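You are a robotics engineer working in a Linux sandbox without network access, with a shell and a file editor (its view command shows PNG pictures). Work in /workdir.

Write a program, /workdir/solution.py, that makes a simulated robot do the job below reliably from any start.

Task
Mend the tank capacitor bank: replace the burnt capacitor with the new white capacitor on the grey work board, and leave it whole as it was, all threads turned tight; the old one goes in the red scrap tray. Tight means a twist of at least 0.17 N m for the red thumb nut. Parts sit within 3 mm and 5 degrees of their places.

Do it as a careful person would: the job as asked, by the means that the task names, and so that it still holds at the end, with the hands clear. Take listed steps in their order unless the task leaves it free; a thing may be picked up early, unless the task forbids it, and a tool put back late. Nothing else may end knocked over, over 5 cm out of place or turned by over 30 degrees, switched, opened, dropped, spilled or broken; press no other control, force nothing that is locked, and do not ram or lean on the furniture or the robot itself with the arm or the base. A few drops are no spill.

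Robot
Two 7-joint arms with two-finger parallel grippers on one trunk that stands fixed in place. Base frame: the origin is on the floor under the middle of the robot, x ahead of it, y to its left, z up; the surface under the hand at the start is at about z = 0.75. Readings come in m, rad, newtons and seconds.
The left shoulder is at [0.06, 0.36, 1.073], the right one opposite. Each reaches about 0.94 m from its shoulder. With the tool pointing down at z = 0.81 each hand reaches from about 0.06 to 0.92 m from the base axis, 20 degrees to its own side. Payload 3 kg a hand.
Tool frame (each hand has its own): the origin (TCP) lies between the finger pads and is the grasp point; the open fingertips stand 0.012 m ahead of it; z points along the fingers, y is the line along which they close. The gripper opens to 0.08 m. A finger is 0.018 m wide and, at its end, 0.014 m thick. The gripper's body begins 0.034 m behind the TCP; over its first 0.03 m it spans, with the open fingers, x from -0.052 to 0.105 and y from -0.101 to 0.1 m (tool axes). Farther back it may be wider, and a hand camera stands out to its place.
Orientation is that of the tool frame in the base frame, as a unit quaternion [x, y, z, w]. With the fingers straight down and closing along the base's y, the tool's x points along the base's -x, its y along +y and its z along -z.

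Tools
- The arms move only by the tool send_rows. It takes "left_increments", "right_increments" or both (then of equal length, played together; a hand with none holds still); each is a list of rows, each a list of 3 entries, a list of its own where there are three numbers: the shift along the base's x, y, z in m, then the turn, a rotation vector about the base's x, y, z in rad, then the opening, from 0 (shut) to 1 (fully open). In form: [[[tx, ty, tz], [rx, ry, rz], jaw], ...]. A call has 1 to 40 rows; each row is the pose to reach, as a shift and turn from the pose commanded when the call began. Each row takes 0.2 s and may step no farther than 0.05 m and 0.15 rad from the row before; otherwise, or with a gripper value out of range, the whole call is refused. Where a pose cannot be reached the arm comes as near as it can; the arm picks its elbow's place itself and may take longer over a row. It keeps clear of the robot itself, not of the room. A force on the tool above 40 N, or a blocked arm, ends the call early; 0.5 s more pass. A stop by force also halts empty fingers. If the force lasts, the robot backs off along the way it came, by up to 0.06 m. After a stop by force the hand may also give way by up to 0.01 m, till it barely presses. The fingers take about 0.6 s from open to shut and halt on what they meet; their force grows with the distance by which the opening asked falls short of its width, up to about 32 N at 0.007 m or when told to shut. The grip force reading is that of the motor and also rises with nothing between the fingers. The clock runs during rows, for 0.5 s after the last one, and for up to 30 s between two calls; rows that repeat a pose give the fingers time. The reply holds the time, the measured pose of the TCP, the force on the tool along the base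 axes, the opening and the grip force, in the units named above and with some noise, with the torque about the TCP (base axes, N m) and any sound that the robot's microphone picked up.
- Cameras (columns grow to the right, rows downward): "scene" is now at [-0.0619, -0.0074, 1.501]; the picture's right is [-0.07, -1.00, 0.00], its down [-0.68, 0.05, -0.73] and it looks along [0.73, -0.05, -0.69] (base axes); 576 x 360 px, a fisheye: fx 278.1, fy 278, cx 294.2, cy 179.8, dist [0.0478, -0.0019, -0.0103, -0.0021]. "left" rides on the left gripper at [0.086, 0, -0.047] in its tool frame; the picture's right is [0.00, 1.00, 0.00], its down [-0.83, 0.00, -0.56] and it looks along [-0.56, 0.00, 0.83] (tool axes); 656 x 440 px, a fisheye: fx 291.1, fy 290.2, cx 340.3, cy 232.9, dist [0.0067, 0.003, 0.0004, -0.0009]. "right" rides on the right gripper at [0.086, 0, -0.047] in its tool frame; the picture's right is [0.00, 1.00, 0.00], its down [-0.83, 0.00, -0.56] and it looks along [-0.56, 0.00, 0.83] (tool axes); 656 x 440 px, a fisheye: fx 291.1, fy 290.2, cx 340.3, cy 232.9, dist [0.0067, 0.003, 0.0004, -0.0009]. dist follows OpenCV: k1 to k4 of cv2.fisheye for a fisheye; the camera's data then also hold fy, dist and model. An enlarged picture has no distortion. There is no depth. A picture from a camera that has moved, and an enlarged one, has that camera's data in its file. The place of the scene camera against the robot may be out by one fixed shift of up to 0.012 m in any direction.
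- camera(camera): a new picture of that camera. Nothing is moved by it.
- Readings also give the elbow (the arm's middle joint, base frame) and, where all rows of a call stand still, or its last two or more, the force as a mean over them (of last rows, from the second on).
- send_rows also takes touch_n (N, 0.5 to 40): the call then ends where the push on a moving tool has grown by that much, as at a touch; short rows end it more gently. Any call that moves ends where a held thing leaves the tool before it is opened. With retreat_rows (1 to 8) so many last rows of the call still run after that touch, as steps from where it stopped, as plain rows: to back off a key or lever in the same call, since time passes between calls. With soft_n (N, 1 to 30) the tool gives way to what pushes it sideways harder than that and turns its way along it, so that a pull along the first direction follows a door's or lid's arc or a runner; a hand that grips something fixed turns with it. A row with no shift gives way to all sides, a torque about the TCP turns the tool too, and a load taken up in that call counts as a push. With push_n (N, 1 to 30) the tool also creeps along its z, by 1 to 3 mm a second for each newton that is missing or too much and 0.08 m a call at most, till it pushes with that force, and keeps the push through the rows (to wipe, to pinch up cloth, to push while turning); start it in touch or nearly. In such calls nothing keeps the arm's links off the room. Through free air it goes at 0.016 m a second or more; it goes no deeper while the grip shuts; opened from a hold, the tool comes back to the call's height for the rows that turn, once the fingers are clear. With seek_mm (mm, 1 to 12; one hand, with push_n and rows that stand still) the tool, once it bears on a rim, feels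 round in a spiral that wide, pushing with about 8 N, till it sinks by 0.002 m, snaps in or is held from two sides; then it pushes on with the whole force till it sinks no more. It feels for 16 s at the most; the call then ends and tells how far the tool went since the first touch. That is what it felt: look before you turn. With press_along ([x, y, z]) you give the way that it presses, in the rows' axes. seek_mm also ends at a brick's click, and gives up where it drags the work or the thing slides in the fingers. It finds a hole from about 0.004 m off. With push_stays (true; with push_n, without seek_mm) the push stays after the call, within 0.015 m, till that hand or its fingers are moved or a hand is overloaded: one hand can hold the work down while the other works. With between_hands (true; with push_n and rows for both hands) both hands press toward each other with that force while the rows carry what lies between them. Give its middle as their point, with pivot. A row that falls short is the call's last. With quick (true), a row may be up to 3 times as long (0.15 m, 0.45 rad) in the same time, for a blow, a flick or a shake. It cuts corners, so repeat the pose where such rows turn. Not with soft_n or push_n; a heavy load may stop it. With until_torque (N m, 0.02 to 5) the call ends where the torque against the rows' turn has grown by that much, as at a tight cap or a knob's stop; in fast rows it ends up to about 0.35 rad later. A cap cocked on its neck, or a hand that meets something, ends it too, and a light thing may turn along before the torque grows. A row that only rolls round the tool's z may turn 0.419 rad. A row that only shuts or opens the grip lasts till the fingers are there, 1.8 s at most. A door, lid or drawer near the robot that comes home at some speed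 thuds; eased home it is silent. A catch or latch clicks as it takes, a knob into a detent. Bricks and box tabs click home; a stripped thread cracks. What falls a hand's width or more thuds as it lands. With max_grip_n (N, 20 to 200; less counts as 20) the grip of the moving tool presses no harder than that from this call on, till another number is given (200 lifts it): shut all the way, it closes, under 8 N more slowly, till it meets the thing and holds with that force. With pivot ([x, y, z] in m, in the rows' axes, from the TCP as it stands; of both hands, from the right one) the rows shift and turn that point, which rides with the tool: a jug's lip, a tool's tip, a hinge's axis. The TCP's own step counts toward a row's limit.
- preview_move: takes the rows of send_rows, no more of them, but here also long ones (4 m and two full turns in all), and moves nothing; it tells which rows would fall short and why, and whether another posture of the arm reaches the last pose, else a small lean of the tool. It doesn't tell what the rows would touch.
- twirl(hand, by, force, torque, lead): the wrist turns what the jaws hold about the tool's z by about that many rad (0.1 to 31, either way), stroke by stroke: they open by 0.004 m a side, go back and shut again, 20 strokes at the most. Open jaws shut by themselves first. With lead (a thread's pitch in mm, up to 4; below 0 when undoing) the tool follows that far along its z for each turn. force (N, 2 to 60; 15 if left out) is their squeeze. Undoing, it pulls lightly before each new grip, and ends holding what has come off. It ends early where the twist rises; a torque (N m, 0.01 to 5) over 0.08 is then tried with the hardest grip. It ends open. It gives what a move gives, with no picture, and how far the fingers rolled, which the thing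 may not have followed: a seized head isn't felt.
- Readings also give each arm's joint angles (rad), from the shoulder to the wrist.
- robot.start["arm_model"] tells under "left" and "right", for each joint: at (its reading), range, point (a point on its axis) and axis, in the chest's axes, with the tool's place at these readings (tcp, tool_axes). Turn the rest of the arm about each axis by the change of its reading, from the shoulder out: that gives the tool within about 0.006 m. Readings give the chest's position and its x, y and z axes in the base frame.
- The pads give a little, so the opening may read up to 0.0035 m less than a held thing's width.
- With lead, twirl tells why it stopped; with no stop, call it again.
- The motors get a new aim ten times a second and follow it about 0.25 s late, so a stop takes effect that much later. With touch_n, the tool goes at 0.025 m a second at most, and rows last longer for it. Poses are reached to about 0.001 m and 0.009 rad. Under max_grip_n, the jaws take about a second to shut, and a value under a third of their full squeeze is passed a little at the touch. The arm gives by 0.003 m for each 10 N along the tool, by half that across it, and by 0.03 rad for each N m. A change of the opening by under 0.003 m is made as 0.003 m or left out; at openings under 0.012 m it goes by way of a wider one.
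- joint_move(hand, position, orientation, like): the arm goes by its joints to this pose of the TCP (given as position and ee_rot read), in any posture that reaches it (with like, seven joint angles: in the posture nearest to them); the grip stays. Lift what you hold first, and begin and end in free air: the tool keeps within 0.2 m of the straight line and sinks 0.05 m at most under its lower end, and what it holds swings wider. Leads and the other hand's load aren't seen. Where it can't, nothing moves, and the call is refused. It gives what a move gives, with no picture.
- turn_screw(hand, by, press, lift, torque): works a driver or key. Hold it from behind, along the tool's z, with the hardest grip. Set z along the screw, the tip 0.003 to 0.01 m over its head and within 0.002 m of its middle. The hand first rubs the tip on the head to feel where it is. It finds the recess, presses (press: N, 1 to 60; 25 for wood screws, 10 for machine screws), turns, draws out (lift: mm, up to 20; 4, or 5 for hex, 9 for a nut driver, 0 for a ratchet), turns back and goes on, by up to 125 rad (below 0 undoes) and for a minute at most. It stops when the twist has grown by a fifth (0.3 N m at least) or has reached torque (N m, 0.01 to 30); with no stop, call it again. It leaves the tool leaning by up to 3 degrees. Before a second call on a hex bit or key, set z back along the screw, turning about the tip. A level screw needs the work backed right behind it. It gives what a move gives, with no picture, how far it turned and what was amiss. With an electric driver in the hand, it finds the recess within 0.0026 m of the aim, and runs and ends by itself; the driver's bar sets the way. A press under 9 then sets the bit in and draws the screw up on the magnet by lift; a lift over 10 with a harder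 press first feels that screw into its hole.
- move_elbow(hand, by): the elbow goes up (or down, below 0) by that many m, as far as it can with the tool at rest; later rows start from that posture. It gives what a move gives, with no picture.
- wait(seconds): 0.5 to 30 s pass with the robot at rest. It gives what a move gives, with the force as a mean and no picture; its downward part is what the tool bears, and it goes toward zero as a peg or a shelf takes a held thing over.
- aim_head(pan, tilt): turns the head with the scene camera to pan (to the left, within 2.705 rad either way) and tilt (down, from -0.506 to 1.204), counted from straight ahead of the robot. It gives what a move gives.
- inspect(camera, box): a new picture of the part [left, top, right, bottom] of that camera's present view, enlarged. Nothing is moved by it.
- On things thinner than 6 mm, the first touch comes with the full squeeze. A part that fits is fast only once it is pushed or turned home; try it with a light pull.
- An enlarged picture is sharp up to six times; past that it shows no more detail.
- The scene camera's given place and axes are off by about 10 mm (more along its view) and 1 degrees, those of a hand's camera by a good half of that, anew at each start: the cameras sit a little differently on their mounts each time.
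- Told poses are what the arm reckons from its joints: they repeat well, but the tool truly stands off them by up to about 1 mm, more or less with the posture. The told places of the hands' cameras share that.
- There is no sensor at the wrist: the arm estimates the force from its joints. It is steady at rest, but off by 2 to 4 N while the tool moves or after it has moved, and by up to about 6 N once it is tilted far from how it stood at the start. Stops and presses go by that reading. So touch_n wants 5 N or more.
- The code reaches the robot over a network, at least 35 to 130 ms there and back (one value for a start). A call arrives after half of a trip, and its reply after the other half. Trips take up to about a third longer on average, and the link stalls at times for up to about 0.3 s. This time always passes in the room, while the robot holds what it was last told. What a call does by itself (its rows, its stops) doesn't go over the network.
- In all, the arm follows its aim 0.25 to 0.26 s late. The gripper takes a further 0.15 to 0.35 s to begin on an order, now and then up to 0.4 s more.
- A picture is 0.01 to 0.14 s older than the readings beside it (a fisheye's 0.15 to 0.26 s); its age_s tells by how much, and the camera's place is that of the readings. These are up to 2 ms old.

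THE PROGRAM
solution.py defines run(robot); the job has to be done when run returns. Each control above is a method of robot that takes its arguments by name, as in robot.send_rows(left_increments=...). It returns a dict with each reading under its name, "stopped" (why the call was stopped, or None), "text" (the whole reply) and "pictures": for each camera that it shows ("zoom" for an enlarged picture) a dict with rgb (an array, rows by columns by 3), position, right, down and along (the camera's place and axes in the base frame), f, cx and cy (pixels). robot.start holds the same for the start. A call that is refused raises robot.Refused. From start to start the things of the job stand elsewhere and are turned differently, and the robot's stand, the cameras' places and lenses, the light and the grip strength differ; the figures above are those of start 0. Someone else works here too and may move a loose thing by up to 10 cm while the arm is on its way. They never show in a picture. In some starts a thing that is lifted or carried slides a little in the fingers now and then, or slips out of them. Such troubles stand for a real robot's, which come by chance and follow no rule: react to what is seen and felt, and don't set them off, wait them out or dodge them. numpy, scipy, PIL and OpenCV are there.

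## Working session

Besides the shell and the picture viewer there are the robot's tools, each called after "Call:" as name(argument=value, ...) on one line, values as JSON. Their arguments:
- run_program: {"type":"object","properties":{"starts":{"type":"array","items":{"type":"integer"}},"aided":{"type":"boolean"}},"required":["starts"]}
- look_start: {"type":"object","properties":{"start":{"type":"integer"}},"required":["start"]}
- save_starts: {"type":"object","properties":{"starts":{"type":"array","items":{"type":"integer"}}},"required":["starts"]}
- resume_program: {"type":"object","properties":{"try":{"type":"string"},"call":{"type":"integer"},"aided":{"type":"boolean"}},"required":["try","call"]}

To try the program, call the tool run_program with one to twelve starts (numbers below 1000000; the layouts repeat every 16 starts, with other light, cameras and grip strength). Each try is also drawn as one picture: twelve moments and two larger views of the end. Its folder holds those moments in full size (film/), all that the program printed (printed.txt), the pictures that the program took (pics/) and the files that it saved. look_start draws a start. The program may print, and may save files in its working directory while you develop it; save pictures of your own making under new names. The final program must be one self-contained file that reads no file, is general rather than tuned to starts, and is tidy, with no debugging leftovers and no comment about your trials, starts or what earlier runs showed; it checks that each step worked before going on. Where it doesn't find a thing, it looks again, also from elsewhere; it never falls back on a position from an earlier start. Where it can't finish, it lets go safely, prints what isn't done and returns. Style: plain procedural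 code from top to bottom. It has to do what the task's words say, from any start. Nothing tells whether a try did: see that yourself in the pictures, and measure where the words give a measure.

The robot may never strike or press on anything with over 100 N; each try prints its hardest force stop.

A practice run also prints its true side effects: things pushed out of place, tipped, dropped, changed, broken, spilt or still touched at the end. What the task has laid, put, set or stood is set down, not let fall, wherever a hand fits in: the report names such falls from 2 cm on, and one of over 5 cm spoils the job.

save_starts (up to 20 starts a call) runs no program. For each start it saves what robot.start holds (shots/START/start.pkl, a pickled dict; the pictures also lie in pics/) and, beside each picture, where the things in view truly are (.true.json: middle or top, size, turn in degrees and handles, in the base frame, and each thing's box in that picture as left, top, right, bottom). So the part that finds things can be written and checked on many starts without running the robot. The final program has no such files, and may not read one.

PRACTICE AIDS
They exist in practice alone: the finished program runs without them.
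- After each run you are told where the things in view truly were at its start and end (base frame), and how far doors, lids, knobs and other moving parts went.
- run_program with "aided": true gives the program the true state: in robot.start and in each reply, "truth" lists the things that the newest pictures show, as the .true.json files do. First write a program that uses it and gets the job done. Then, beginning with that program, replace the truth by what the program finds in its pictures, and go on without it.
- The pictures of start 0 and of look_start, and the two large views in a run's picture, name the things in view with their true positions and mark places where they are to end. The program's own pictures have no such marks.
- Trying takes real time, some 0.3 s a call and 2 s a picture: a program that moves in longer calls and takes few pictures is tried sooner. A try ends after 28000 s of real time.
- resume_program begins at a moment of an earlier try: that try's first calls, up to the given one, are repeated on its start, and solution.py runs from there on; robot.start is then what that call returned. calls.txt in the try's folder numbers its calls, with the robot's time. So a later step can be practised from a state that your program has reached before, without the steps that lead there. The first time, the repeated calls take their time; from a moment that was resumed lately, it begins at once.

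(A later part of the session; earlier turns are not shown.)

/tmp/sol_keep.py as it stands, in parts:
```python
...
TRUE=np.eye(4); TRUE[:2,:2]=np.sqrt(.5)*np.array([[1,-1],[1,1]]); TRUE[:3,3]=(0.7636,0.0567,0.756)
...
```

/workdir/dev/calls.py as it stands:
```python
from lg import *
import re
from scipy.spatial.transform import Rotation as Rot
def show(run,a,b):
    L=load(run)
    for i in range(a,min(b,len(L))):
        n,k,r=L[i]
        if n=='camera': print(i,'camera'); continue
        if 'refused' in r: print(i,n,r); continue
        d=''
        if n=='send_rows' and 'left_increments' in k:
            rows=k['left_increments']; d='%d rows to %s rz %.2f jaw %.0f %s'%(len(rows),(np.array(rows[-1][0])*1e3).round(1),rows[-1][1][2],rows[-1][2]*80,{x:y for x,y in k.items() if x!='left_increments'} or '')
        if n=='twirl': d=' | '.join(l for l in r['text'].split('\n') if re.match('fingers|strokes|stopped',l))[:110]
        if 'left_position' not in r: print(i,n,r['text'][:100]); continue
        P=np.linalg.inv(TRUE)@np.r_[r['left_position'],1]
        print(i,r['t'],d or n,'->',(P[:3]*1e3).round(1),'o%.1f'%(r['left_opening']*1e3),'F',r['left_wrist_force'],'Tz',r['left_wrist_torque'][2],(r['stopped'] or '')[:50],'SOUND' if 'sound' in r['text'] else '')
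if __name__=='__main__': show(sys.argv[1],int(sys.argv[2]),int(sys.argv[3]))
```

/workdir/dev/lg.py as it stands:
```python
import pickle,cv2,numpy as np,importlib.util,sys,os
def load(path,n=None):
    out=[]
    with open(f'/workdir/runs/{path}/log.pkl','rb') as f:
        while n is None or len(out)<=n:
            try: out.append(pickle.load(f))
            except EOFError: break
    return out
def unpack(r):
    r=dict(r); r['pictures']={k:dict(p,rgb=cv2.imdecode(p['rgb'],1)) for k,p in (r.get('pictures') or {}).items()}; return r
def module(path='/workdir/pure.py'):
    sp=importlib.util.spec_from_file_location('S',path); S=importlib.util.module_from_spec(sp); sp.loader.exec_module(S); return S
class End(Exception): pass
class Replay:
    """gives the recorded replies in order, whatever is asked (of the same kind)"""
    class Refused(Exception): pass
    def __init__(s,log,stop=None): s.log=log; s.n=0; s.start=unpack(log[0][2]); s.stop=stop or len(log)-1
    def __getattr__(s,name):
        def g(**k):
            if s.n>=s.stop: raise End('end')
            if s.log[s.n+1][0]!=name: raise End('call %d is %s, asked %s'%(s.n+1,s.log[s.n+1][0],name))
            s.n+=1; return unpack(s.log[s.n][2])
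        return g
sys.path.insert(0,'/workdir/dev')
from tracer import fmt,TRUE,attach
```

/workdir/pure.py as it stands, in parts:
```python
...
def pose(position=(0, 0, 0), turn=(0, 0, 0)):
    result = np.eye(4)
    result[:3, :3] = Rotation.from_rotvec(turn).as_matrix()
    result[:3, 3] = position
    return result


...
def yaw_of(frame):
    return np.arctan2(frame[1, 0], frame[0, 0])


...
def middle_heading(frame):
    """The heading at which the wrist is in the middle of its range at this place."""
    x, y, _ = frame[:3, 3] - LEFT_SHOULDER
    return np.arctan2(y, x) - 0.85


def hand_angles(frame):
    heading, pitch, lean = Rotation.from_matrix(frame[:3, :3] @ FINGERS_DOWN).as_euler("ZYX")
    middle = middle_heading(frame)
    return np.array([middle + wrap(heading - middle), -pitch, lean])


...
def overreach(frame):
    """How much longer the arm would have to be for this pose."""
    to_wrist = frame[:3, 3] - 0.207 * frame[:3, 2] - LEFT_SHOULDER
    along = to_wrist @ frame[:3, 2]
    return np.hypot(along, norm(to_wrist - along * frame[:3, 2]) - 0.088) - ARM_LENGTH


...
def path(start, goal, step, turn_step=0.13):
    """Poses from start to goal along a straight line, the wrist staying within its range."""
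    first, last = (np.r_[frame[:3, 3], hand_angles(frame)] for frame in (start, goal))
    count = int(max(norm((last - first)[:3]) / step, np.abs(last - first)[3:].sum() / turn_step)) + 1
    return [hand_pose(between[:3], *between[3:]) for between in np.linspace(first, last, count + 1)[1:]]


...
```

```bash
cd /workdir/dev && tail -n 8 ../runs/017_start2/trace.txt; python3 calls.py 017_start2 212 224; echo; tail -n 22 ../runs/017_start6/trace.txt; python3 calls.py 017_start6 234 246; echo;  tail -n 8 ../runs/017_start14/trace.txt; python3 calls.py 017_start14 266 292
```

```text
 372.9 205    track sleeve 2 = True <-48.9 78.0 -0.6 y-14.9 l0.0> 0.4463
 372.9 205 > transfer burnt capacitor tray
 376.7 207    track_bank = 1 <-0.5 2.6 -1.3 y-0.0 l0.0> 1
 376.7 207    aim plan_grasp burnt capacitor tray 0.05 = <-18.5 2.7 54.7 y30.2 l0.0> 
 382.7 211    lift burnt capacitor = None grip [-0.1 -0.  41.9]
 389.9 216 > find burnt capacitor
 393.6 218    search burnt capacitor (pic) = (<-603.1 -100.3 2.0 y-152.6 l45.8>,0.5002) 
 400.6 221 > withdraw
212 385.8 10 rows to [-129.   -99.4   87.1] rz 0.70 jaw 34  -> [-179.7   23.1  152.9] o33.8 F [-1.6, 1.2, 1.5] Tz -0.14  
213 387.2 1 rows to [0. 0. 0.] rz 0.00 jaw 0  -> [-179.7   23.1  152.8] o0.0 F [-1.6, 1.2, 1.5] Tz -0.15  
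214 388.7 1 rows to [0. 0. 0.] rz 0.00 jaw 38  -> [-179.7   23.1  152.8] o38.1 F [-1.6, 1.2, 1.5] Tz -0.14  
215 389.9 3 rows to [ 0.  0. 30.] rz 0.00 jaw 38  -> [-179.2   23.3  182.9] o38.1 F [-0.9, -0.6, -0.1] Tz -0.09  
216 392.0 wait -> [-179.2   23.3  182.7] o38.1 F [-0.8, -0.5, -0.2] Tz -0.09  
217 393.6 5 rows to [ -0.1  -0.6 -20.2] rz 0.35 jaw 38  -> [-180.2   23.1  161.8] o38.1 F [0.1, 0.2, -0.4] Tz 0.08  
218 camera
219 398.9 14 rows to [-239.6 -322.2  -39.1] rz -0.00 jaw 38  -> [-415.1  -11.8  139.3] o38.1 F [-1.2, -1.6, 0.7] Tz -0.02  
220 399.7 7 rows to [ -98.1 -131.4  -16.6] rz 0.00 jaw 38  -> [-414.9  -11.8  139.5] o38.1 F [-1.4, -1.6, 0.7] Tz -0.02  
221 400.6 7 rows to [ -98.3 -131.6  -16.8] rz 0.00 jaw 38  -> [-414.9  -11.8  139.4] o38.1 F [-1.3, -1.7, 0.7] Tz -0.02  
222 401.6 1 rows to [0. 0. 0.] rz 0.00 jaw 50  -> [-414.9  -11.7  139.4] o50.0 F [-1.3, -1.7, 0.7] Tz -0.02  
223 402.4 1 rows to [0.  0.  3.3] rz -0.00 jaw 50 {'touch_n': 20} -> [-414.6  -11.8  142.5] o50.0 F [-0.7, 0.2, 0.5] Tz -0.01  

 397.7 202    aim plan_release bus bar parked 0.014 = <-0.3 120.5 12.4 y90.1 l0.1> 
 400.6 204    sink 0.7684 0.008 = -0.0001465 F[1.5, 1.0, 1.5]
 402.8 207 > transfer burnt capacitor tray
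 406.7 209    track_bank = 0.9342 <-0.5 -1.1 0.2 y0.1 l0.0> 0.9342
 406.7 209    aim plan_grasp burnt capacitor tray 0.05 = <-18.5 -1.1 56.2 y30.1 l0.0> 
 413.0 213    lift burnt capacitor = None grip [ 0.8 -0.  42.4]
 418.6 218 > find burnt capacitor
 423.6 220    track_bank = 0.9367 <-0.3 -1.1 0.2 y0.1 l0.0> 0.9367
 423.6 220    search burnt capacitor (pic) = (<8.6 12.2 26.8 y-101.7 l90.0>,0.662) 
 427.6 222    track_bank = 0.9428 <-0.4 -1.0 0.2 y0.1 l0.0> 0.9428
 431.5 224    track_bank = 1 <-0.4 -1.1 0.2 y0.1 l0.0> 1
 431.5 224    search burnt capacitor (pic,pic) 0.06 (1.571) = (<57.4 2.9 26.8 y-111.5 l90.0>,0.2537) 
 431.5 224    search burnt capacitor (pic,pic) 0.06 (1.571,0.8) (0.01,0.01,0.01,0.3) = (<53.1 -1.3 2.2 y121.5 l79.9>,0.5648) 
 431.5 224    examine burnt capacitor <8.6 12.2 26.8 y-101.7 l90.0> = False None loose
 434.6 226    track_bank = 0.9901 <-0.3 -0.9 0.2 y0.2 l0.0> 0.9901
 434.6 226    search burnt capacitor (pic) = (<-335.7 95.7 37.5 y168.4 l45.8>,0.6369) 
 445.4 230    examine burnt capacitor <-335.7 95.7 37.5 y168.4 l45.8> = False None loose
 449.7 232    search burnt capacitor (pic) = (<-147.1 209.5 3.5 y-170.8 l45.8>,0.7718) 
 458.5 236    examine burnt capacitor <-147.1 209.5 3.5 y-170.8 l45.8> = False None loose
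 462.9 238    search burnt capacitor (pic) = (<23.6 -90.4 7.2 y6.7 l90.0>,0.4202) 
 469.1 240    search burnt capacitor (pic) = (<-437.6 -110.7 3.5 y-166.4 l45.8>,0.6394) 
 479.2 243 > withdraw
234 camera
235 458.5 15 rows to [-0.1 -0.1 -0.3] rz -1.57 jaw 38  -> [-147.6  209.3  123.6] o38.1 F [1.0, 0.2, 0.8] Tz 0.04  
236 camera
237 462.9 15 rows to [  54.7 -171.4   90.6] rz 1.57 jaw 38  -> [-229.7   49.3  214.1] o38.1 F [0.8, 1.0, 0.2] Tz -0.04  
238 camera
239 469.1 13 rows to [2.537e+02 2.549e+02 1.000e-01] rz -0.00 jaw 38  -> [130.1  50.9 214.3] o38.1 F [0.8, -0.2, 1.1] Tz -0.1  
240 camera
241 477.5 19 rows to [-306.1 -488.1  -90.1] rz 0.00 jaw 38  -> [-409.3  -73.2  127.4] o38.1 F [0.3, 1.4, 0.4] Tz -0.01  
242 478.3 3 rows to [-12.4 -18.9  -3.2] rz 0.00 jaw 38  -> [-409.6  -73.1  128.5] o38.1 F [0.5, 1.6, 0.1] Tz 0.02  
243 479.2 3 rows to [-12.2 -18.8  -4.3] rz -0.00 jaw 38  -> [-409.6  -73.   128.4] o38.1 F [0.6, 1.5, 0.1] Tz 0.02  
244 480.4 1 rows to [0. 0. 0.] rz 0.00 jaw 50  -> [-409.5  -73.   128.4] o50.0 F [0.6, 1.5, 0.1] Tz 0.01  
245 481.3 4 rows to [ 0.   0.  15.8] rz 0.00 jaw 50 {'touch_n': 20} -> [-409.5  -73.   128.4] o50.0 F [0.6, 1.6, 0.1] Tz 0.01  

 442.2 262 > transfer bus bar parked
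 444.7 264    track_bank = 1 <-20.0 -1.9 -0.1 y1.8 l0.0> 1
 444.7 264    aim plan_grasp bus bar parked 0.05 = <-20.0 -1.9 80.7 y91.8 l0.0> 
 451.3 268    lift bus bar = None grip [ 1.2 -0.  20.4]
 457.1 273 > find bus bar
 471.6 281    search bus bar (pic) = (<-194.6 -47.4 -0.1 y87.6 l0.0>,0.2909) 
 480.9 285    search bus bar (pic) = (<-214.8 8.7 -0.1 y-3.9 l0.0>,0.4287) 
 487.2 289 > withdraw
266 447.8 6 rows to [  0.   0. -30.] rz 0.00 jaw 32 {'touch_n': 7} -> [-20.1  -3.1  80.3] o33.3 F [0.3, -0.4, -0.2] Tz 0.04  
267 449.0 1 rows to [0. 0. 0.] rz 0.00 jaw 0  -> [-20.2  -3.2  80.3] o19.5 F [0.6, -0.7, 0.2] Tz 0.06  
268 451.3 9 rows to [ 0.   0.  44.3] rz 0.00 jaw 0 {'touch_n': 15} -> [-20.2  -2.6 125.3] o19.5 F [0.7, -0.4, -1.3] Tz -0.19  
269 453.6 6 rows to [-73.2  99.8   7.3] rz -0.02 jaw 28  -> [ -1.3 119.8 132.4] o28.5 F [0.6, -0.2, 0.5] Tz -0.15  
270 454.8 1 rows to [0. 0. 0.] rz 0.00 jaw 0  -> [ -1.3 119.7 132.4] o0.0 F [0.4, -0.5, 0.4] Tz -0.16  
271 455.9 1 rows to [0. 0. 0.] rz 0.00 jaw 32  -> [ -1.3 119.7 132.4] o32.0 F [0.5, -0.2, 0.3] Tz -0.16  
272 457.1 3 rows to [ 0.  0. 30.] rz 0.00 jaw 32  -> [ -1.8 119.7 162.7] o32.0 F [0.1, -0.2, 1.8] Tz 0.03  
273 459.2 wait -> [ -1.7 119.6 162.6] o32.0 F [0.1, -0.2, 1.5] Tz 0.01  
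274 460.3 3 rows to [-0.7  1.1  1.2] rz -0.00 jaw 32  -> [ -1.2 120.6 163.5] o32.0 F [0.2, 0.0, 1.8] Tz 0.0  
275 camera
276 464.7 18 rows to [-0.5  0.1  0.4] rz -2.00 jaw 32  -> [ -0.8 121.3 164.1] o32.0 F [0.2, 0.1, -1.8] Tz 0.11  
277 camera
278 469.1 18 rows to [ 14.  -85.5  49.8] rz 2.00 jaw 32  -> [-51.4  50.6 213.2] o32.0 F [0.9, 0.4, 0.0] Tz -0.12  
279 camera
280 471.6 8 rows to [-127.3 -127.1    0.7] rz 0.00 jaw 32  -> [-231.4   51.2  214.6] o32.0 F [-0.6, -0.6, 0.1] Tz -0.1  
281 camera
282 475.7 13 rows to [254.7 254.5  -0.7] rz -0.00 jaw 32  -> [128.6  51.1 213.8] o32.0 F [1.4, -0.5, -0.7] Tz -0.05  
283 camera
284 480.9 22 rows to [-7.750e+01 -1.768e+02  1.000e-01] rz -2.50 jaw 32  -> [-51.3 -19.  213.8] o32.0 F [0.9, -0.8, -0.6] Tz 0.0  
285 camera
286 484.0 8 rows to [-1.271e+02 -1.274e+02  1.000e-01] rz -0.00 jaw 32  -> [-231.2  -19.2  213.4] o32.0 F [0.9, 0.4, -0.7] Tz -0.11  
287 camera
288 487.2 12 rows to [205.9 268.3   0.5] rz 0.00 jaw 32  -> [103.7  25.  214.6] o32.0 F [0.7, 0.0, -0.3] Tz -0.24  
289 camera
290 488.5 1 rows to [0. 0. 0.] rz 0.00 jaw 44  -> [103.5  24.9 214.6] o44.2 F [0.7, 0.1, -0.1] Tz -0.24  
291 489.3 1 rows to [0. 0. 0.] rz -0.00 jaw 44 {'touch_n': 20} -> [103.5  24.9 214.6] o44.2 F [0.8, 0.1, -0.2] Tz -0.24  
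```

```bash
cd /workdir/dev && grep -n -i "40 N\|force" ../runs/017_start2/calls.txt | head -5; python3 - <<'EOF'
from lg import *
for run in ('017_start2','017_start14'):
    L=load(run)
    for i,(n,k,r) in enumerate(L):
        if r.get('stopped') and 'touch' not in r['stopped']: print(run,i,r['stopped'][:200])
EOF
python3 calls.py 017_start14 106 134; grep -A14 ' 112 > find' ../runs/017_start14/trace.txt
```

```text
017_start2 13 stopped in row 9 (left hand): the force on the tool changed by as much as was asked; the commanded pose now lies on the row's line, as far along as the tool got
017_start2 57 stopped in row 3 (left hand): the force on the tool changed by as much as was asked; the commanded pose now lies on the row's line, as far along as the tool got
017_start2 84 stopped in row 3 (left hand): the force on the tool changed by as much as was asked; the commanded pose now lies on the row's line, as far along as the tool got
017_start2 97 stopped in row 3 (left hand): the force on the tool changed by as much as was asked; the commanded pose now lies on the row's line, as far along as the tool got
017_start2 132 stopped in row 1 (left hand): the force on the tool passed its limit at 40 N (the readings are from after the stop); the commanded pose is now the measured one
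017_start2 159 stopped in row 3 (left hand): the force on the tool changed by as much as was asked; the commanded pose now lies on the row's line, as far along as the tool got
017_start2 189 stopped in row 3 (left hand): the force on the tool changed by as much as was asked; the commanded pose now lies on the row's line, as far along as the tool got
017_start2 202 stopped in row 3 (left hand): the force on the tool changed by as much as was asked; the commanded pose now lies on the row's line, as far along as the tool got
017_start14 13 stopped in row 8 (left hand): the force on the tool changed by as much as was asked; the commanded pose now lies on the row's line, as far along as the tool got
017_start14 63 stopped in row 1 (left hand): the force on the tool passed its limit at 40 N (the readings are from after the stop); the commanded pose is now the measured one
017_start14 84 stopped in row 3 (left hand): the force on the tool changed by as much as was asked; the commanded pose now lies on the row's line, as far along as the tool got
017_start14 123 stopped in row 16 (left hand): the held thing left the tool; the commanded pose is now the measured one
017_start14 145 stopped in row 3 (left hand): the force on the tool changed by as much as was asked; the commanded pose now lies on the row's line, as far along as the tool got
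017_start14 158 stopped in row 3 (left hand): the force on the tool changed by as much as was asked; the commanded pose now lies on the row's line, as far along as the tool got
017_start14 168 stopped in row 7 (left hand): the held thing left the tool; the commanded pose is now the measured one
017_start14 195 stopped in row 3 (left hand): the force on the tool changed by as much as was asked; the commanded pose now lies on the row's line, as far along as the tool got
017_start14 259 stopped in row 3 (left hand): the force on the tool changed by as much as was asked; the commanded pose now lies on the row's line, as far along as the tool got
106 223.3 3 rows to [0. 0. 4.] rz 0.00 jaw 0  -> [ 83.4  -1.5 109.3] o24.0 F [2.5, 0.3, -0.9] Tz -0.28  
107 224.5 3 rows to [ 0.  0. 10.] rz -0.00 jaw 0 {'touch_n': 15} -> [ 83.5  -1.3 119.2] o24.0 F [2.0, -0.3, -0.9] Tz -0.19  
108 226.0 2 rows to [0.  0.  8.1] rz 0.00 jaw 32  -> [ 83.2  -1.3 127.5] o32.0 F [0.9, 0.5, -0.4] Tz 0.07  
109 227.1 1 rows to [0. 0. 0.] rz 0.00 jaw 0  -> [ 83.3  -1.3 127.4] o0.0 F [1.1, 0.5, -0.5] Tz 0.04  
110 228.3 1 rows to [0. 0. 0.] rz 0.00 jaw 36  -> [ 83.2  -1.3 127.5] o35.8 F [1.1, 0.5, -0.4] Tz 0.06  
111 229.5 3 rows to [ 0.  0. 30.] rz 0.00 jaw 36  -> [ 82.9  -1.8 156.9] o35.8 F [2.3, -1.3, -1.2] Tz -0.11  
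112 231.5 wait -> [ 82.9  -1.8 156.9] o35.8 F [2.3, -1.2, -1.5] Tz -0.11  
113 236.1 20 rows to [-0.1  0.7  7. ] rz -2.32 jaw 36  -> [ 83.9  -1.1 164.3] o35.8 F [1.3, -0.8, -2.0] Tz 0.0  
114 camera
115 237.6 4 rows to [ -0.9  -0.9 -40.4] rz 0.00 jaw 36  -> [ 82.2  -1.4 123.7] o35.8 F [2.1, -0.7, -0.1] Tz -0.04  
116 camera
117 241.3 15 rows to [0.1 0.6 0.2] rz -1.57 jaw 36  -> [ 82.7  -0.8 123.9] o35.8 F [1.4, -1.1, -0.4] Tz -0.12  
118 camera
119 245.0 14 rows to [ 0.8 -0.5 22.8] rz -1.50 jaw 36  -> [ 82.9  -1.6 146.6] o35.8 F [1.6, -0.9, -0.8] Tz -0.06  
120 camera
121 246.3 3 rows to [-0.3 -0.5 -9.9] rz -0.00 jaw 36  -> [ 82.7  -1.8 136.9] o35.8 F [1.7, -0.1, -0.4] Tz -0.11  
122 248.2 7 rows to [  0.    0.  -30.2] rz 0.00 jaw 36 {'touch_n': 7} -> [ 82.2  -2.  106.3] o35.8 F [1.4, -0.6, 0.2] Tz 0.01  
123 252.8 16 rows to [-0. -0. -0.] rz 5.40 jaw 0  -> [ 87.8   0.  107.5] o0.0 F [2.2, 0.7, -1.4] Tz 0.07 stopped in row 16 (left hand): the held thing left 
124 254.1 1 rows to [0. 0. 0.] rz 0.00 jaw 36  -> [ 87.3  -0.2 107.5] o35.8 F [1.0, -0.3, 0.1] Tz 0.17  
125 255.2 3 rows to [ 0.  0. 30.] rz 0.00 jaw 36  -> [ 87.3   0.4 137.7] o35.8 F [1.8, -1.7, -0.6] Tz 0.02  
126 257.3 wait -> [ 87.1   0.4 137.3] o35.8 F [1.8, -1.6, -0.6] Tz 0.0  
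127 camera
128 261.4 17 rows to [-4.2 -2.8 26.2] rz -1.94 jaw 36  -> [ 82.2   0.7 163.5] o35.8 F [1.5, -0.3, -0.4] Tz -0.17  
129 camera
130 263.0 4 rows to [-10.1 -16.  -32.6] rz 0.00 jaw 36  -> [ 63.4  -3.  130.7] o35.8 F [1.5, -0.9, -0.2] Tz 0.04  
131 camera
132 266.6 15 rows to [ 0.6 -0.1 -6.8] rz -1.57 jaw 36  -> [ 63.7  -3.3 124.1] o35.8 F [1.1, 0.4, 0.0] Tz -0.03  
133 camera
 229.5 112 > find nut 2
 236.1 114    track_bank = 1 <-1.3 -0.9 -0.1 y-0.1 l0.0> 1
 237.6 116    track_bank = 1 <-1.1 -0.9 -0.1 y-0.3 l0.0> 1
 241.3 118    track_bank = 0.929 <-1.1 -1.2 -0.1 y-0.3 l0.0> 0.929
 241.3 118    examine nut 2 <82.7 -1.1 90.7 y-0.1 l0.0> = True <82.9 -1.7 90.7 y-0.3 l0.0> (0.084,0.0908)
 245.0 120    track_bank = 1 <-1.6 -1.2 -0.1 y-0.4 l0.0> 1
 245.0 120    aim plan_turn nut 2 -1 0.04 = <82.4 -1.7 106.7 y-86.3 l0.0> 
 255.2 127    track_bank = 0.5603 <-1.6 -1.2 -0.1 y1.8 l0.0> 0.5603
 255.2 127    height_on_stud nut 2 = None 
 255.2 127 > find nut 2
 261.4 129    track_bank = 0.4291 <-1.9 -1.2 -0.1 y1.9 l0.0> 0.4291
 261.4 129    search nut 2 (pic) = (<63.7 -3.4 84.9 y7.1 l0.0>,1) 
 263.0 131    track_bank = 0.4291 <-0.4 -1.3 -0.1 y1.9 l0.0> 0.4291
 266.6 133    track_bank = 0.9491 <-20.1 -1.8 -0.1 y1.9 l0.0> 0.9491
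 266.6 133    examine nut 2 <63.7 -3.4 84.9 y7.1 l0.0> = True <63.8 0.9 90.7 y1.9 l0.0> (0.084,0.0908)
```

```bash
cd /workdir/dev && cat > jn.py <<'EOF'
from lg import *
from scipy.spatial.transform import Rotation as Rot
S=module(); inv=np.linalg.inv
run=sys.argv[1]; L=load(run)
for i in range(int(sys.argv[2]),int(sys.argv[3])+1):
    n,k,r=L[i]
    if n in('send_rows','twirl'):
        T=S.pose(r['left_position'],Rot.from_quat(r['left_ee_rot']).as_rotvec())
        print(i,n[:4],'dt %.1f'%(r['t']-L[i-1][2]['t']),((inv(TRUE)@T)[:3,3]*1e3).round(1),'h %.2f'%(S.hand_angles(T)[0]-S.middle_heading(T)),'over %.1f'%(S.overreach(T)*1e3),r['left_joint angles'],(r['stopped'] or '')[:60])
EOF
python3 jn.py 017_start14 92 106; python3 jn.py 017_start14 119 124; python3 jn.py 016_start17 320 330; python3 - <<'EOF'
from lg import *
L=load('017_start14',124); print(L[123][2]['text']); m=L[0][2]['arm_model']['left']; print(m)
EOF
python3 calls.py 017_start2 128 134; python3 calls.py 017_start14 60 65
```

```text
92 send dt 1.9 [ 83.2  -1.5 100. ] h -2.70 over -2.5 [0.115, 1.26, 0.517, 0.675, -0.513, 1.292, -3.414] 
93 send dt 4.2 [ 83.4  -1.6 101.1] h 2.70 over -3.7 [0.368, 1.192, -0.14, 0.723, 0.143, 1.229, 1.812] 
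94 send dt 4.8 [ 83.   -1.6 100.1] h -2.71 over -2.6 [0.127, 1.246, 0.476, 0.691, -0.475, 1.278, -3.43] 
95 send dt 4.0 [ 83.4  -1.3 101.4] h 2.70 over -3.8 [0.387, 1.192, -0.182, 0.726, 0.175, 1.229, 1.803] 
96 send dt 5.1 [ 83.9  -1.5 102.3] h -2.71 over -3.5 [0.127, 1.229, 0.456, 0.712, -0.454, 1.262, -3.437] 
97 send dt 4.2 [ 83.4  -1.6 102.6] h 2.70 over -3.3 [0.391, 1.196, -0.192, 0.719, 0.192, 1.236, 1.796] 
98 send dt 4.2 [ 83.2  -1.9 102.8] h -2.71 over -2.6 [0.141, 1.244, 0.445, 0.677, -0.44, 1.281, -3.449] 
99 send dt 4.2 [ 83.3  -1.6 103.1] h 2.70 over -4.0 [0.398, 1.192, -0.206, 0.726, 0.201, 1.234, 1.791] 
100 send dt 4.2 [ 83.   -2.1 103.2] h -2.71 over -2.9 [0.138, 1.236, 0.445, 0.693, -0.44, 1.274, -3.44] 
101 send dt 4.2 [ 82.9  -1.6 104.2] h 2.70 over -4.3 [0.396, 1.189, -0.204, 0.728, 0.201, 1.232, 1.791] 
102 send dt 4.0 [ 82.7  -1.4 104.7] h -2.71 over -4.2 [0.133, 1.22, 0.443, 0.721, -0.442, 1.26, -3.438] 
103 send dt 4.2 [ 83.9  -1.1 105.1] h 2.70 over -2.8 [0.394, 1.204, -0.208, 0.698, 0.204, 1.253, 1.796] 
104 send dt 5.1 [ 82.4  -1.4 104.5] h -2.71 over -3.4 [0.134, 1.225, 0.442, 0.709, -0.436, 1.269, -3.444] 
105 send dt 4.0 [ 83.4  -1.8 106.1] h 2.70 over -3.5 [0.396, 1.192, -0.206, 0.719, 0.204, 1.241, 1.794] 
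106 send dt 1.1 [ 83.4  -1.5 109.3] h 2.69 over -4.0 [0.398, 1.18, -0.204, 0.733, 0.202, 1.237, 1.785] 
t: 252.8
left_position: [0.8257, 0.1188, 0.8635]
left_ee_rot: [-0.548, 0.837, 0.002, 0.003]
left_wrist_force: [2.2, 0.7, -1.4]
left_wrist_torque: [-0.05, 0.08, 0.07]
left_opening: 0.0
left_finger_force: 30.5
left_joint angles: [0.379, 1.197, -0.176, 0.698, 0.166, 1.255, 1.421]
left_elbow: [0.3661, 0.254, 1.112]
right_position: [0.4201, -0.3599, 1.1002]
right_ee_rot: [0.0, 1.0, 0.0, 0.0]
right_wrist_force: [1.0, 0.3, 0.1]
right_wrist_torque: [-0.15, 0.25, 0.0]
right_opening: 0.08
right_finger_force: 0.1
right_joint angles: [0.028, -0.613, -0.024, 2.58, -0.016, 1.176, 0.014]
right_elbow: [-0.054, -0.3651, 1.3792]
left joints allow a turn about the tool's z of: [5.236, -0.698]
chest position: [0.0002, 0.0001, 1.073]
chest axes: [[1.0, 0.0, -0.0001], [0.0, 1.0, -0.0001], [0.0001, 0.0001, 1.0]]
head pan, tilt: [0.417, 0.812]
stops so far: 1, the hardest at 40 N
stopped in row 16 (left hand): the held thing left the tool; the commanded pose is now the measured one
{'at': [0.1419, -0.35081, 0.15376, 2.50751, 0.06301, 0.98279, 0.25133], 'range': [[-2.86234, 2.86234], [-1.72788, 1.72788], [-2.86234, 2.86234], [0.10472, 3.03687], [-2.86234, 2.86234], [-0.57596, 3.12414], [-3.64774, 2.07694]], 'point': [[0.06, 0.36, 0.0], [0.06, 0.36, 0.0], [-0.0475, 0.3754, 0.2967], [0.0265, 0.352, 0.3248], [0.3788, 0.2562, 0.18], [0.3788, 0.2562, 0.18], [0.464, 0.2344, 0.0729]], 'axis': [[0.0, 0.0, -1.0], [0.1414, 0.99, 0.0], [0.3403, -0.0486, -0.9391], [0.2822, 0.9579, 0.0527], [-0.8055, 0.2068, 0.5553], [0.2488, 0.9686, 0.0003], [0.0006, -0.0005, 1.0]], 'slides': [False, False, False, False, False, False, False], 'tcp': [0.4639, 0.2344, -0.0271], 'tool_axes': [[-1.0, 0.0001, 0.0006], [0.0001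, 1.0, 0.0005], [-0.0006, 0.0005, -1.0]]}
128 273.9 1 rows to [0. 0. 0.] rz 0.00 jaw 0  -> [-18.   65.1  14.3] o17.0 F [-0.4, 2.1, 0.5] Tz 0.01  
129 274.9 2 rows to [0. 0. 5.] rz 0.00 jaw 0 {'touch_n': 15} -> [-18.3  65.4  19.4] o17.0 F [-1.7, 1.8, -0.2] Tz -0.1  
130 preview_move every row is in reach
131 277.1 5 rows to [ 1.7 23.3  8.9] rz -0.00 jaw 26  -> [-1.  80.8 28.4] o26.2 F [-2.1, 1.6, -0.4] Tz 0.01  
132 278.3 1 rows to [0. 0. 0.] rz 0.00 jaw 0  -> [-0.7 81.2 30. ] o0.0 F [-1.5, 4.7, 3.4] Tz -0.09 stopped in row 1 (left hand): the force on the too 
133 279.5 1 rows to [0. 0. 0.] rz 0.00 jaw 30  -> [-0.4 81.2 28.7] o30.0 F [-2.3, 2.2, -0.1] Tz 0.02  
60 camera
61 preview_move every row is in reach
62 124.3 3 rows to [ 0.1 -0.  -7.7] rz -0.01 jaw 32  -> [111.   81.   22.4] o32.3 F [2.0, -0.8, 0.6] Tz 0.05  
63 125.5 1 rows to [0. 0. 0.] rz 0.00 jaw 0  -> [110.7  81.   25.4] o0.0 F [1.7, -1.4, 0.0] Tz -0.22 stopped in row 1 (left hand): the force on the too 
64 126.5 1 rows to [0. 0. 0.] rz 0.00 jaw 36  -> [110.7  81.1  25.3] o35.8 F [1.5, -1.5, -0.1] Tz -0.25  Traceback (most recent call last):
  File "/workdir/dev/jn.py", line 9, in <module>
    print(i,n[:4],'dt %.1f'%(r['t']-L[i-1][2]['t']),((inv(TRUE)@T)[:3,3]*1e3).round(1),'h %.2f'%(S.hand_angles(T)[0]-S.middle_heading(T)),'over %.1f'%(S.overreach(T)*1e3),r['left_joint angles'],(r['stopped'] or '')[:60])
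                                    ~~~~~~~~~^^^^^
KeyError: 't'
Traceback (most recent call last):
  File "/workdir/dev/jn.py", line 9, in <module>
    print(i,n[:4],'dt %.1f'%(r['t']-L[i-1][2]['t']),((inv(TRUE)@T)[:3,3]*1e3).round(1),'h %.2f'%(S.hand_angles(T)[0]-S.middle_heading(T)),'over %.1f'%(S.overreach(T)*1e3),r['left_joint angles'],(r['stopped'] or '')[:60])
                                    ~~~~~~~~~^^^^^
KeyError: 't'
```

```bash
cd /workdir/dev && sed -i "s/'dt %.1f'%(r\['t'\]-L\[i-1\]\[2\]\['t'\])/'t %.1f'%r['t']/" jn.py; python3 jn.py 017_start14 115 124; python3 jn.py 016_start17 320 330; python3 calls.py 016_start17 320 330;  python3 - <<'EOF'
from lg import *
L=load('016_start17'); print([l for l in L[329][2]['text'].split('\n') if 'stop' in l])
for run,cs in (('017_start14',(114,116,118,120,127)),('016_start17',(322,))):
  L=load(run,max(cs))
  for c in cs:
    T=L[c][2]['truth']; T=T['things'] if isinstance(T,dict) else T
    print(c,[(t['name'][:12],((np.linalg.inv(TRUE)@np.r_[t['centre'],1])[:3]*1e3).round(1).tolist(),t['yaw'],t.get('tilt')) for t in T if 'nut' in t['name'] or 'base' in t['name']])
EOF
```

```text
115 send t 237.6 [ 82.2  -1.4 123.7] h 0.38 over -3.9 [0.281, 1.155, 0.075, 0.728, -0.073, 1.258, -0.45] 
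117 send t 241.3 [ 82.7  -0.8 123.9] h -1.20 over -4.1 [0.199, 1.166, 0.271, 0.73, -0.262, 1.269, -1.97] 
119 send t 245.0 [ 82.9  -1.6 146.6] h -2.70 over -2.5 [0.141, 1.175, 0.442, 0.689, -0.421, 1.332, -3.437] 
121 send t 246.3 [ 82.7  -1.8 136.9] h -2.70 over -2.1 [0.145, 1.199, 0.44, 0.667, -0.417, 1.333, -3.44] 
122 send t 248.2 [ 82.2  -2.  106.3] h -2.70 over -2.6 [0.143, 1.232, 0.433, 0.686, -0.422, 1.283, -3.437] 
123 send t 252.8 [ 87.8  -0.  107.5] h 2.31 over -2.3 [0.379, 1.197, -0.176, 0.698, 0.166, 1.255, 1.421] stopped in row 16 (left hand): the held thing left the tool;
124 send t 254.1 [ 87.3  -0.2 107.5] h 2.31 over -2.4 [0.379, 1.197, -0.176, 0.7, 0.166, 1.253, 1.419] 
321 send t 583.7 [ 85.8  -2.4 141.5] h 2.70 over -1.1 [0.391, 1.171, -0.213, 0.663, 0.201, 1.316, 1.798] 
323 send t 585.2 [ 85.3  -2.1 131.4] h 2.70 over -0.8 [0.387, 1.19, -0.209, 0.653, 0.204, 1.312, 1.796] 
324 send t 587.0 [ 85.2  -1.9 101.6] h 2.70 over -1.3 [0.387, 1.225, -0.206, 0.667, 0.206, 1.265, 1.794] 
325 send t 591.2 [ 86.1  -1.7 100.6] h -2.70 over -1.0 [0.154, 1.255, 0.417, 0.654, -0.414, 1.286, -3.447] 
326 send t 594.2 [ 85.5  -2.1 101.6] h 0.00 over -1.9 [0.267, 1.208, 0.105, 0.689, -0.105, 1.246, -0.819] 
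327 twir t 602.0 [ 84.8  -0.6 102. ] h -1.50 over -3.0 [0.192, 1.211, 0.288, 0.703, -0.284, 1.253, -2.269] 
328 send t 605.4 [ 84.9  -0.8 102.3] h 2.71 over -3.2 [0.4, 1.199, -0.22, 0.717, 0.218, 1.239, 1.794] 
329 send t 609.8 [ 85.   -2.8 101.7] h -2.23 over -2.9 [0.157, 1.227, 0.384, 0.7, -0.384, 1.253, -2.971] stopped in row 15 (left hand): the held thing left the tool;
330 send t 611.2 [ 85.1  -3.  101.7] h -2.23 over -2.7 [0.159, 1.229, 0.384, 0.696, -0.384, 1.253, -2.972] 
320 camera
321 583.7 3 rows to [1.  0.9 0.5] rz 0.00 jaw 36  -> [ 85.8  -2.4 141.5] o36.7 F [0.2, -1.8, 1.7] Tz -0.13  
322 camera
323 585.2 3 rows to [-0.3  0.3 -9.9] rz 0.00 jaw 36  -> [ 85.3  -2.1 131.4] o36.7 F [0.1, 2.3, 1.5] Tz 0.02  
324 587.0 6 rows to [  0.    0.  -29.8] rz -0.00 jaw 36 {'touch_n': 7} -> [ 85.2  -1.9 101.6] o36.7 F [1.5, -2.3, 0.5] Tz 0.11  
325 591.2 16 rows to [-0.  -0.  -1.2] rz -5.40 jaw 0  -> [ 86.1  -1.7 100.6] o23.5 F [0.1, 0.7, -0.3] Tz 0.07  
326 594.2 9 rows to [0.  0.  0.3] rz 2.70 jaw 36  -> [ 85.5  -2.1 101.6] o36.7 F [0.8, -1.4, -0.7] Tz 0.05  
327 602.0 fingers rolled: 1.501 | strokes: 2 -> [ 84.8  -0.6 102. ] o37.5 F [-0.3, -1.0, -2.0] Tz -0.03  
328 605.4 13 rows to [0. 0. 0.] rz 4.20 jaw 36  -> [ 84.9  -0.8 102.3] o37.5 F [0.6, -0.8, -0.5] Tz 0.02  
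329 609.8 16 rows to [-0.  -0.  -1.2] rz -5.40 jaw 0  -> [ 85.   -2.8 101.7] o0.0 F [2.5, -1.0, -1.8] Tz -0.05 stopped in row 15 (left hand): the held thing left 
['stopped in row 15 (left hand): the held thing left the tool; the commanded pose is now the measured one']
114 [('red thumb nu', [83.9, -1.5, 97.0], -128.0, 0), ('red thumb nu', [110.8, 76.3, 6.0], -88.0, 180), ('capacitor ba', [-0.2, -0.8, 50.0], -135.0, 0)]
116 [('red thumb nu', [83.9, -1.5, 97.0], -128.0, 0), ('red thumb nu', [110.8, 76.3, 6.0], -88.0, 180), ('capacitor ba', [-0.2, -0.8, 50.0], -135.0, 0)]
118 [('red thumb nu', [83.9, -1.5, 97.0], -128.0, 0), ('red thumb nu', [110.8, 76.3, 6.0], -88.0, 180), ('capacitor ba', [-0.2, -0.8, 50.0], -135.0, 0)]
120 [('red thumb nu', [83.9, -1.5, 97.0], -128.0, 0), ('red thumb nu', [110.8, 76.3, 6.0], -88.0, 180), ('capacitor ba', [-0.2, -0.8, 50.0], -135.0, 0)]
127 [('red thumb nu', [64.8, 0.6, 97.0], -123.0, 0), ('red thumb nu', [110.1, 75.6, 6.0], -88.0, 180), ('capacitor ba', [-19.3, -1.5, 50.0], -133.0, 0)]
322 [('red thumb nu', [85.3, -1.5, 92.0], 41.0, 0), ('red thumb nu', [-82.9, -1.5, 93.0], -60.0, 0), ('capacitor ba', [1.9, -1.5, 50.0], -135.0, 0)]
```

```bash
cd /workdir/dev && cat > pv.py <<'EOF'
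from lg import *
# pv.py RUN call,call,... [zoom] -> /tmp/v.png
run=sys.argv[1]; cs=[int(c) for c in sys.argv[2].split(',')]; L=load(run,max(cs)); ims=[]
box=[int(x) for x in sys.argv[3].split(',')] if len(sys.argv)>3 else [0,0,656,440]; z=float(sys.argv[4]) if len(sys.argv)>4 else 1
for c in cs:
    im=unpack(L[c][2])['pictures']['left']['rgb'][box[1]:box[3],box[0]:box[2],::-1].copy(); im=cv2.resize(im,None,fx=z,fy=z,interpolation=cv2.INTER_CUBIC); cv2.putText(im,str(c),(5,20),0,0.7,(255,255,255),2); ims.append(im)
if len(ims)%2 and len(ims)>1: ims.append(0*ims[0])
cv2.imwrite('/tmp/v.png',np.vstack([np.hstack(ims[i:i+2]) for i in range(0,len(ims),2)]))
EOF
python3 pv.py 017_start14 116,118,120,127 180,100,500,340 2
```

```text
(no output)
```

View /tmp/v.png

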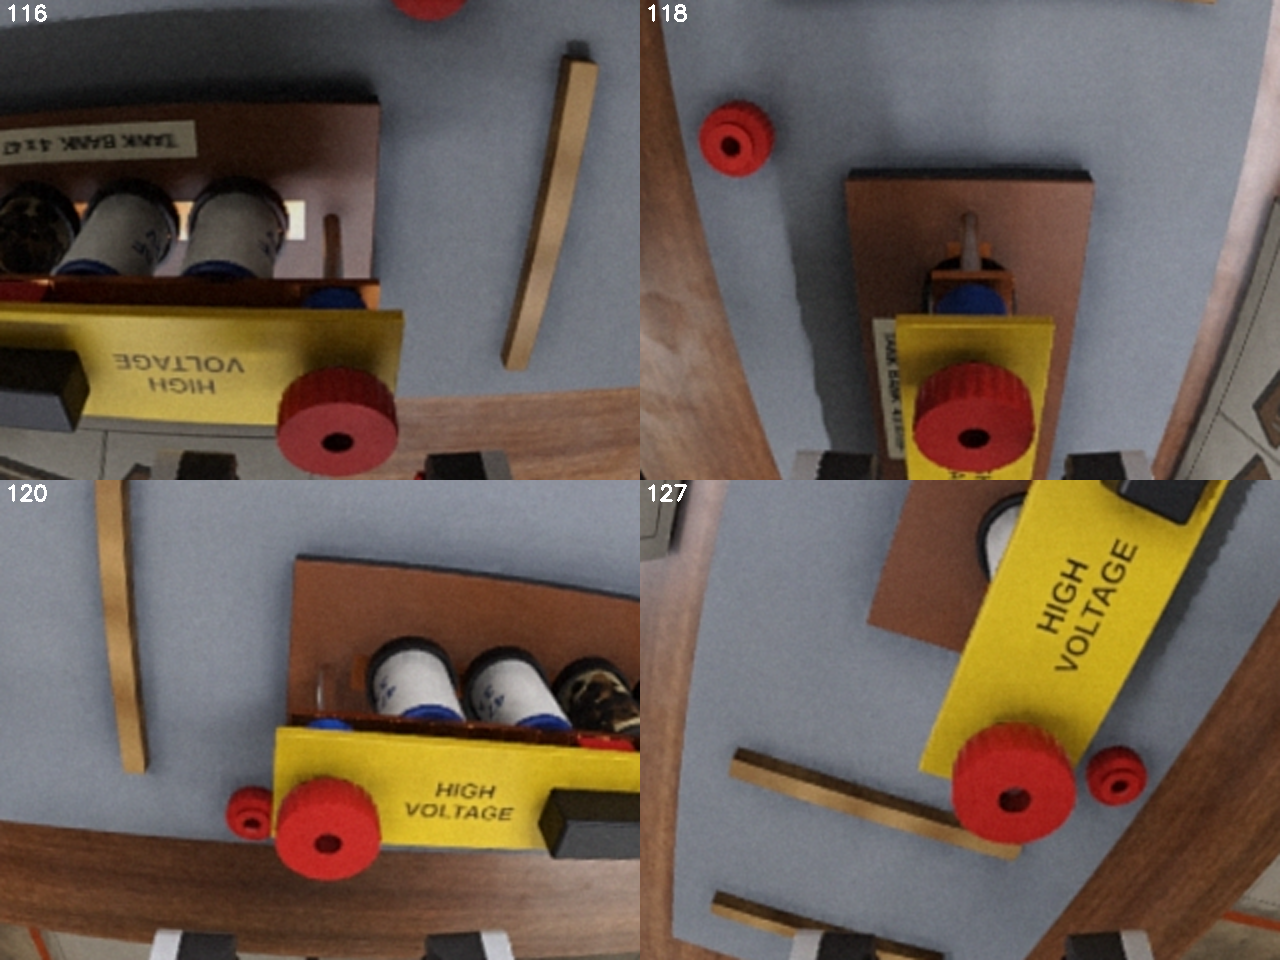

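```bash
cd /workdir/dev && cat > t44.py <<'EOF'
from lg import *
import glob,re
from scipy.spatial.transform import Rotation as Rot
S=module(); inv=np.linalg.inv
def T_(r): return S.pose(r['left_position'],Rot.from_quat(r['left_ee_rot']).as_rotvec())
def tr_(r):
    T=r['truth']; return T['things'] if isinstance(T,dict) else T
for run in sorted(glob.glob('/workdir/runs/01[67]_*')):
    run=os.path.basename(run); L=load(run,130); tr=open(f'/workdir/runs/{run}/trace.txt').read(); o=[]
    for m in list(re.finditer(r' (\d+) +lift nut (\d)',tr))[:3]:
        c=int(m[1])
        if c>120: continue
        Tl=T_(L[c][2]); n=0; j=c-2
        while L[j][0]!='camera': n+= L[j][1]['left_increments'][-1][1][2]>5; j-=1
        a=min((t for t in tr_(L[j][2]) if 'nut' in t['name']),key=lambda t:np.linalg.norm(np.array(t['centre'])-Tl[:3,3]))
        j=c
        while L[j][0]!='camera': last=L[j][2] if 'left_position' in L[j][2] else last; j+=1
        T=T_(last); ns=[t for t in tr_(L[j][2]) if 'nut' in t['name'] and np.linalg.norm(np.array(t['centre'])-T[:3,3])<0.02]
        if ns and n: o.append('n%s strokes %d from %d (z %.0f) at lift %d (free: %d) Tz %.2f'%(m[2],n,(a['yaw']+135)%360,a['centre'][2]*1e3-756,(ns[0]['yaw']+135-np.degrees(S.yaw_of(T)-S.yaw_of(Tl)))%360,(a['yaw']+135+n*309.4)%360,L[c-2][2]['left_wrist_torque'][2]))
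    print(run,*o,sep=' | ')
EOF
python3 t44.py
```

```text
016_start16 | n1 strokes 7 from 0 (z 91) at lift 6 (free: 5) Tz -0.12 | n2 strokes 7 from 0 (z 91) at lift 8 (free: 5) Tz -0.09
016_start17 | n1 strokes 7 from 0 (z 91) at lift 6 (free: 5) Tz -0.09 | n2 strokes 7 from 0 (z 91) at lift 8 (free: 5) Tz -0.14
016_start21 | n1 strokes 7 from 0 (z 91) at lift 6 (free: 5) Tz 0.11 | n2 strokes 7 from 0 (z 91) at lift 5 (free: 5) Tz 0.02
016_start22 | n1 strokes 8 from 0 (z 91) at lift 315 (free: 315) Tz 0.05 | n2 strokes 7 from 0 (z 91) at lift 9 (free: 5) Tz -0.07
016_start24 | n1 strokes 7 from 0 (z 91) at lift 8 (free: 5) Tz -0.17 | n2 strokes 7 from 0 (z 91) at lift 7 (free: 5) Tz -0.16
016_start30 | n1 strokes 7 from 0 (z 91) at lift 7 (free: 5) Tz 0.09 | n2 strokes 7 from 0 (z 91) at lift 6 (free: 5) Tz 0.06
016_start34 | n1 strokes 7 from 0 (z 91) at lift 7 (free: 5) Tz 0.07 | n2 strokes 7 from 0 (z 91) at lift 6 (free: 5) Tz 0.04
016_start35 | n1 strokes 7 from 0 (z 91) at lift 7 (free: 5) Tz -0.01 | n2 strokes 7 from 359 (z 91) at lift 5 (free: 4) Tz -0.06
016_start36 | n1 strokes 7 from 0 (z 91) at lift 16 (free: 5) Tz 0.10 | n2 strokes 7 from 0 (z 91) at lift 8 (free: 5) Tz -0.18
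016_start39 | n2 strokes 8 from 0 (z 91) at lift 316 (free: 315) Tz 0.02
016_start41 | n1 strokes 8 from 0 (z 91) at lift 315 (free: 315) Tz 0.03 | n2 strokes 7 from 0 (z 91) at lift 8 (free: 5) Tz 0.06
016_start43 | n1 strokes 7 from 0 (z 91) at lift 7 (free: 5) Tz 0.10 | n2 strokes 7 from 0 (z 91) at lift 6 (free: 5) Tz -0.04
017_start1
017_start10
017_start12 | n1 strokes 7 from 0 (z 91) at lift 5 (free: 5) Tz 0.13 | n2 strokes 7 from 0 (z 91) at lift 6 (free: 5) Tz 0.20
017_start14
017_start2 | n1 strokes 1 from 10 (z 97) at lift 12 (free: 319) Tz -0.55 | n2 strokes 7 from 0 (z 91) at lift 5 (free: 5) Tz 0.06
017_start3 | n1 strokes 7 from 0 (z 91) at lift 5 (free: 5) Tz 0.02 | n2 strokes 7 from 0 (z 91) at lift 5 (free: 5) Tz -0.02Traceback (most recent call last):
  File "/workdir/dev/t44.py", line 15, in <module>
    a=min((t for t in tr_(L[j][2]) if 'nut' in t['name']),key=lambda t:np.linalg.norm(np.array(t['centre'])-Tl[:3,3]))
ValueError: min() iterable argument is empty
```

```bash
cd /workdir/dev && grep -A30 ' 149 > find' ../runs/017_start12/trace.txt | cut -c1-170; python3 - <<'EOF'
from lg import *
ims=[]
for run,c in (('017_start2',218),('017_start6',220),('017_start6',224),('017_start12',151)):
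    L=load(run,c); im=unpack(L[c][2])['pictures']['left']['rgb'][...,::-1].copy(); cv2.putText(im,run+' %d'%c,(5,20),0,0.7,(255,255,255),2); ims.append(im)
cv2.imwrite('/tmp/v.png',np.vstack([np.hstack(ims[:2]),np.hstack(ims[2:])]))
EOF
```

```text
 292.4 149 > find burnt capacitor
 296.8 151    track_bank = 0.9337 <1.4 -0.9 -0.3 y0.0 l0.0> 0.9337
 296.8 151    track guard = False <0.5 156.6 -5.9 y-0.2 l0.0> 0
 296.8 151    search burnt capacitor (pic) = (<56.5 4.3 26.3 y-162.6 l90.0>,0.5312) 
 301.4 153    track_bank = 0.953 <1.5 -1.2 -0.3 y0.2 l0.0> 0.953
 305.2 155    track_bank = 1 <1.5 -0.7 -0.3 y0.1 l0.0> 1
 305.2 155    search burnt capacitor (pic,pic) 0.06 (1.571) = (<7.7 32.8 12.7 y-167.1 l90.0>,0.09311) 
 305.2 155    search burnt capacitor (pic,pic) 0.06 (1.571,0.8) (0.01,0.01,0.01,0.3) = (<-26.5 40.1 18.6 y-125.4 l72.4>,0.1642) 
 305.2 155    examine burnt capacitor <56.5 4.3 26.3 y-162.6 l90.0> = False None loose
 307.7 157    track_bank = 1 <1.8 -0.4 -0.3 y0.1 l0.0> 1
 307.7 157    search burnt capacitor (pic) = (<46.1 128.8 6.7 y17.2 l90.0>,0.7053) 
 318.3 161    search burnt capacitor (pic,pic) 0.06 (1.571) = (<49.9 141.0 6.7 y-41.6 l90.0>,0.4191) 
 318.3 161    search burnt capacitor (pic,pic) 0.06 (1.571,0.8) (0.01,0.01,0.01,0.3) = (<85.9 128.6 -15.5 y-143.3 l45.4>,0.4823) 
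 318.3 161    examine burnt capacitor <46.1 128.8 6.7 y17.2 l90.0> = False None loose
 324.4 163    search burnt capacitor (pic) = (<91.3 127.8 6.7 y-154.2 l90.0>,0.5729) 
 332.9 167    search burnt capacitor (pic,pic) 0.06 (1.571) = (<90.1 139.2 6.7 y-117.3 l90.0>,0.3641) 
 332.9 167    search burnt capacitor (pic,pic) 0.06 (1.571,0.8) (0.01,0.01,0.01,0.3) = (<80.0 129.5 28.8 y20.8 l27.3>,0.407) 
 332.9 167    examine burnt capacitor <91.3 127.8 6.7 y-154.2 l90.0> = False None loose
 338.0 169    search burnt capacitor (pic) = (<-14.7 11.3 22.6 y161.0 l45.8>,0.6437) 
 343.0 171    track_bank = 1 <1.4 -1.1 -0.3 y0.2 l0.0> 1
 346.7 173    track_bank = 1 <1.5 -0.7 -0.3 y0.1 l0.0> 1
 346.7 173    search burnt capacitor (pic,pic) 0.06 (1.571) = (<25.0 31.9 26.3 y164.7 l90.0>,0.2226) 
 346.7 173    search burnt capacitor (pic,pic) 0.06 (1.571,0.8) (0.01,0.01,0.01,0.3) = (<56.8 1.7 16.2 y-46.2 l61.4>,0.3787) 
 346.7 173    examine burnt capacitor <-14.7 11.3 22.6 y161.0 l45.8> = False None loose
 352.9 175    search burnt capacitor (pic) = (<-49.6 -2.2 22.6 y44.7 l45.8>,0.6653) 
 357.9 177    track_bank = 0.9647 <2.5 0.2 -0.3 y-0.1 l0.0> 0.9647
 361.6 179    track_bank = 0.9863 <1.5 -0.5 -0.3 y0.1 l0.0> 0.9863
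 361.6 179    search burnt capacitor (pic,pic) 0.06 (1.571) = (<11.1 7.9 26.3 y152.5 l90.0>,0.373) 
 361.6 179    search burnt capacitor (pic,pic) 0.06 (1.571,0.8) (0.01,0.01,0.01,0.3) = (<14.2 9.9 11.4 y57.7 l81.0>,0.4529) 
 361.6 179    examine burnt capacitor <-49.6 -2.2 22.6 y44.7 l45.8> = False None loose
 365.5 181    search burnt capacitor (pic) = (<92.5 128.3 6.7 y-15.0 l90.0>,0.7104) 
```

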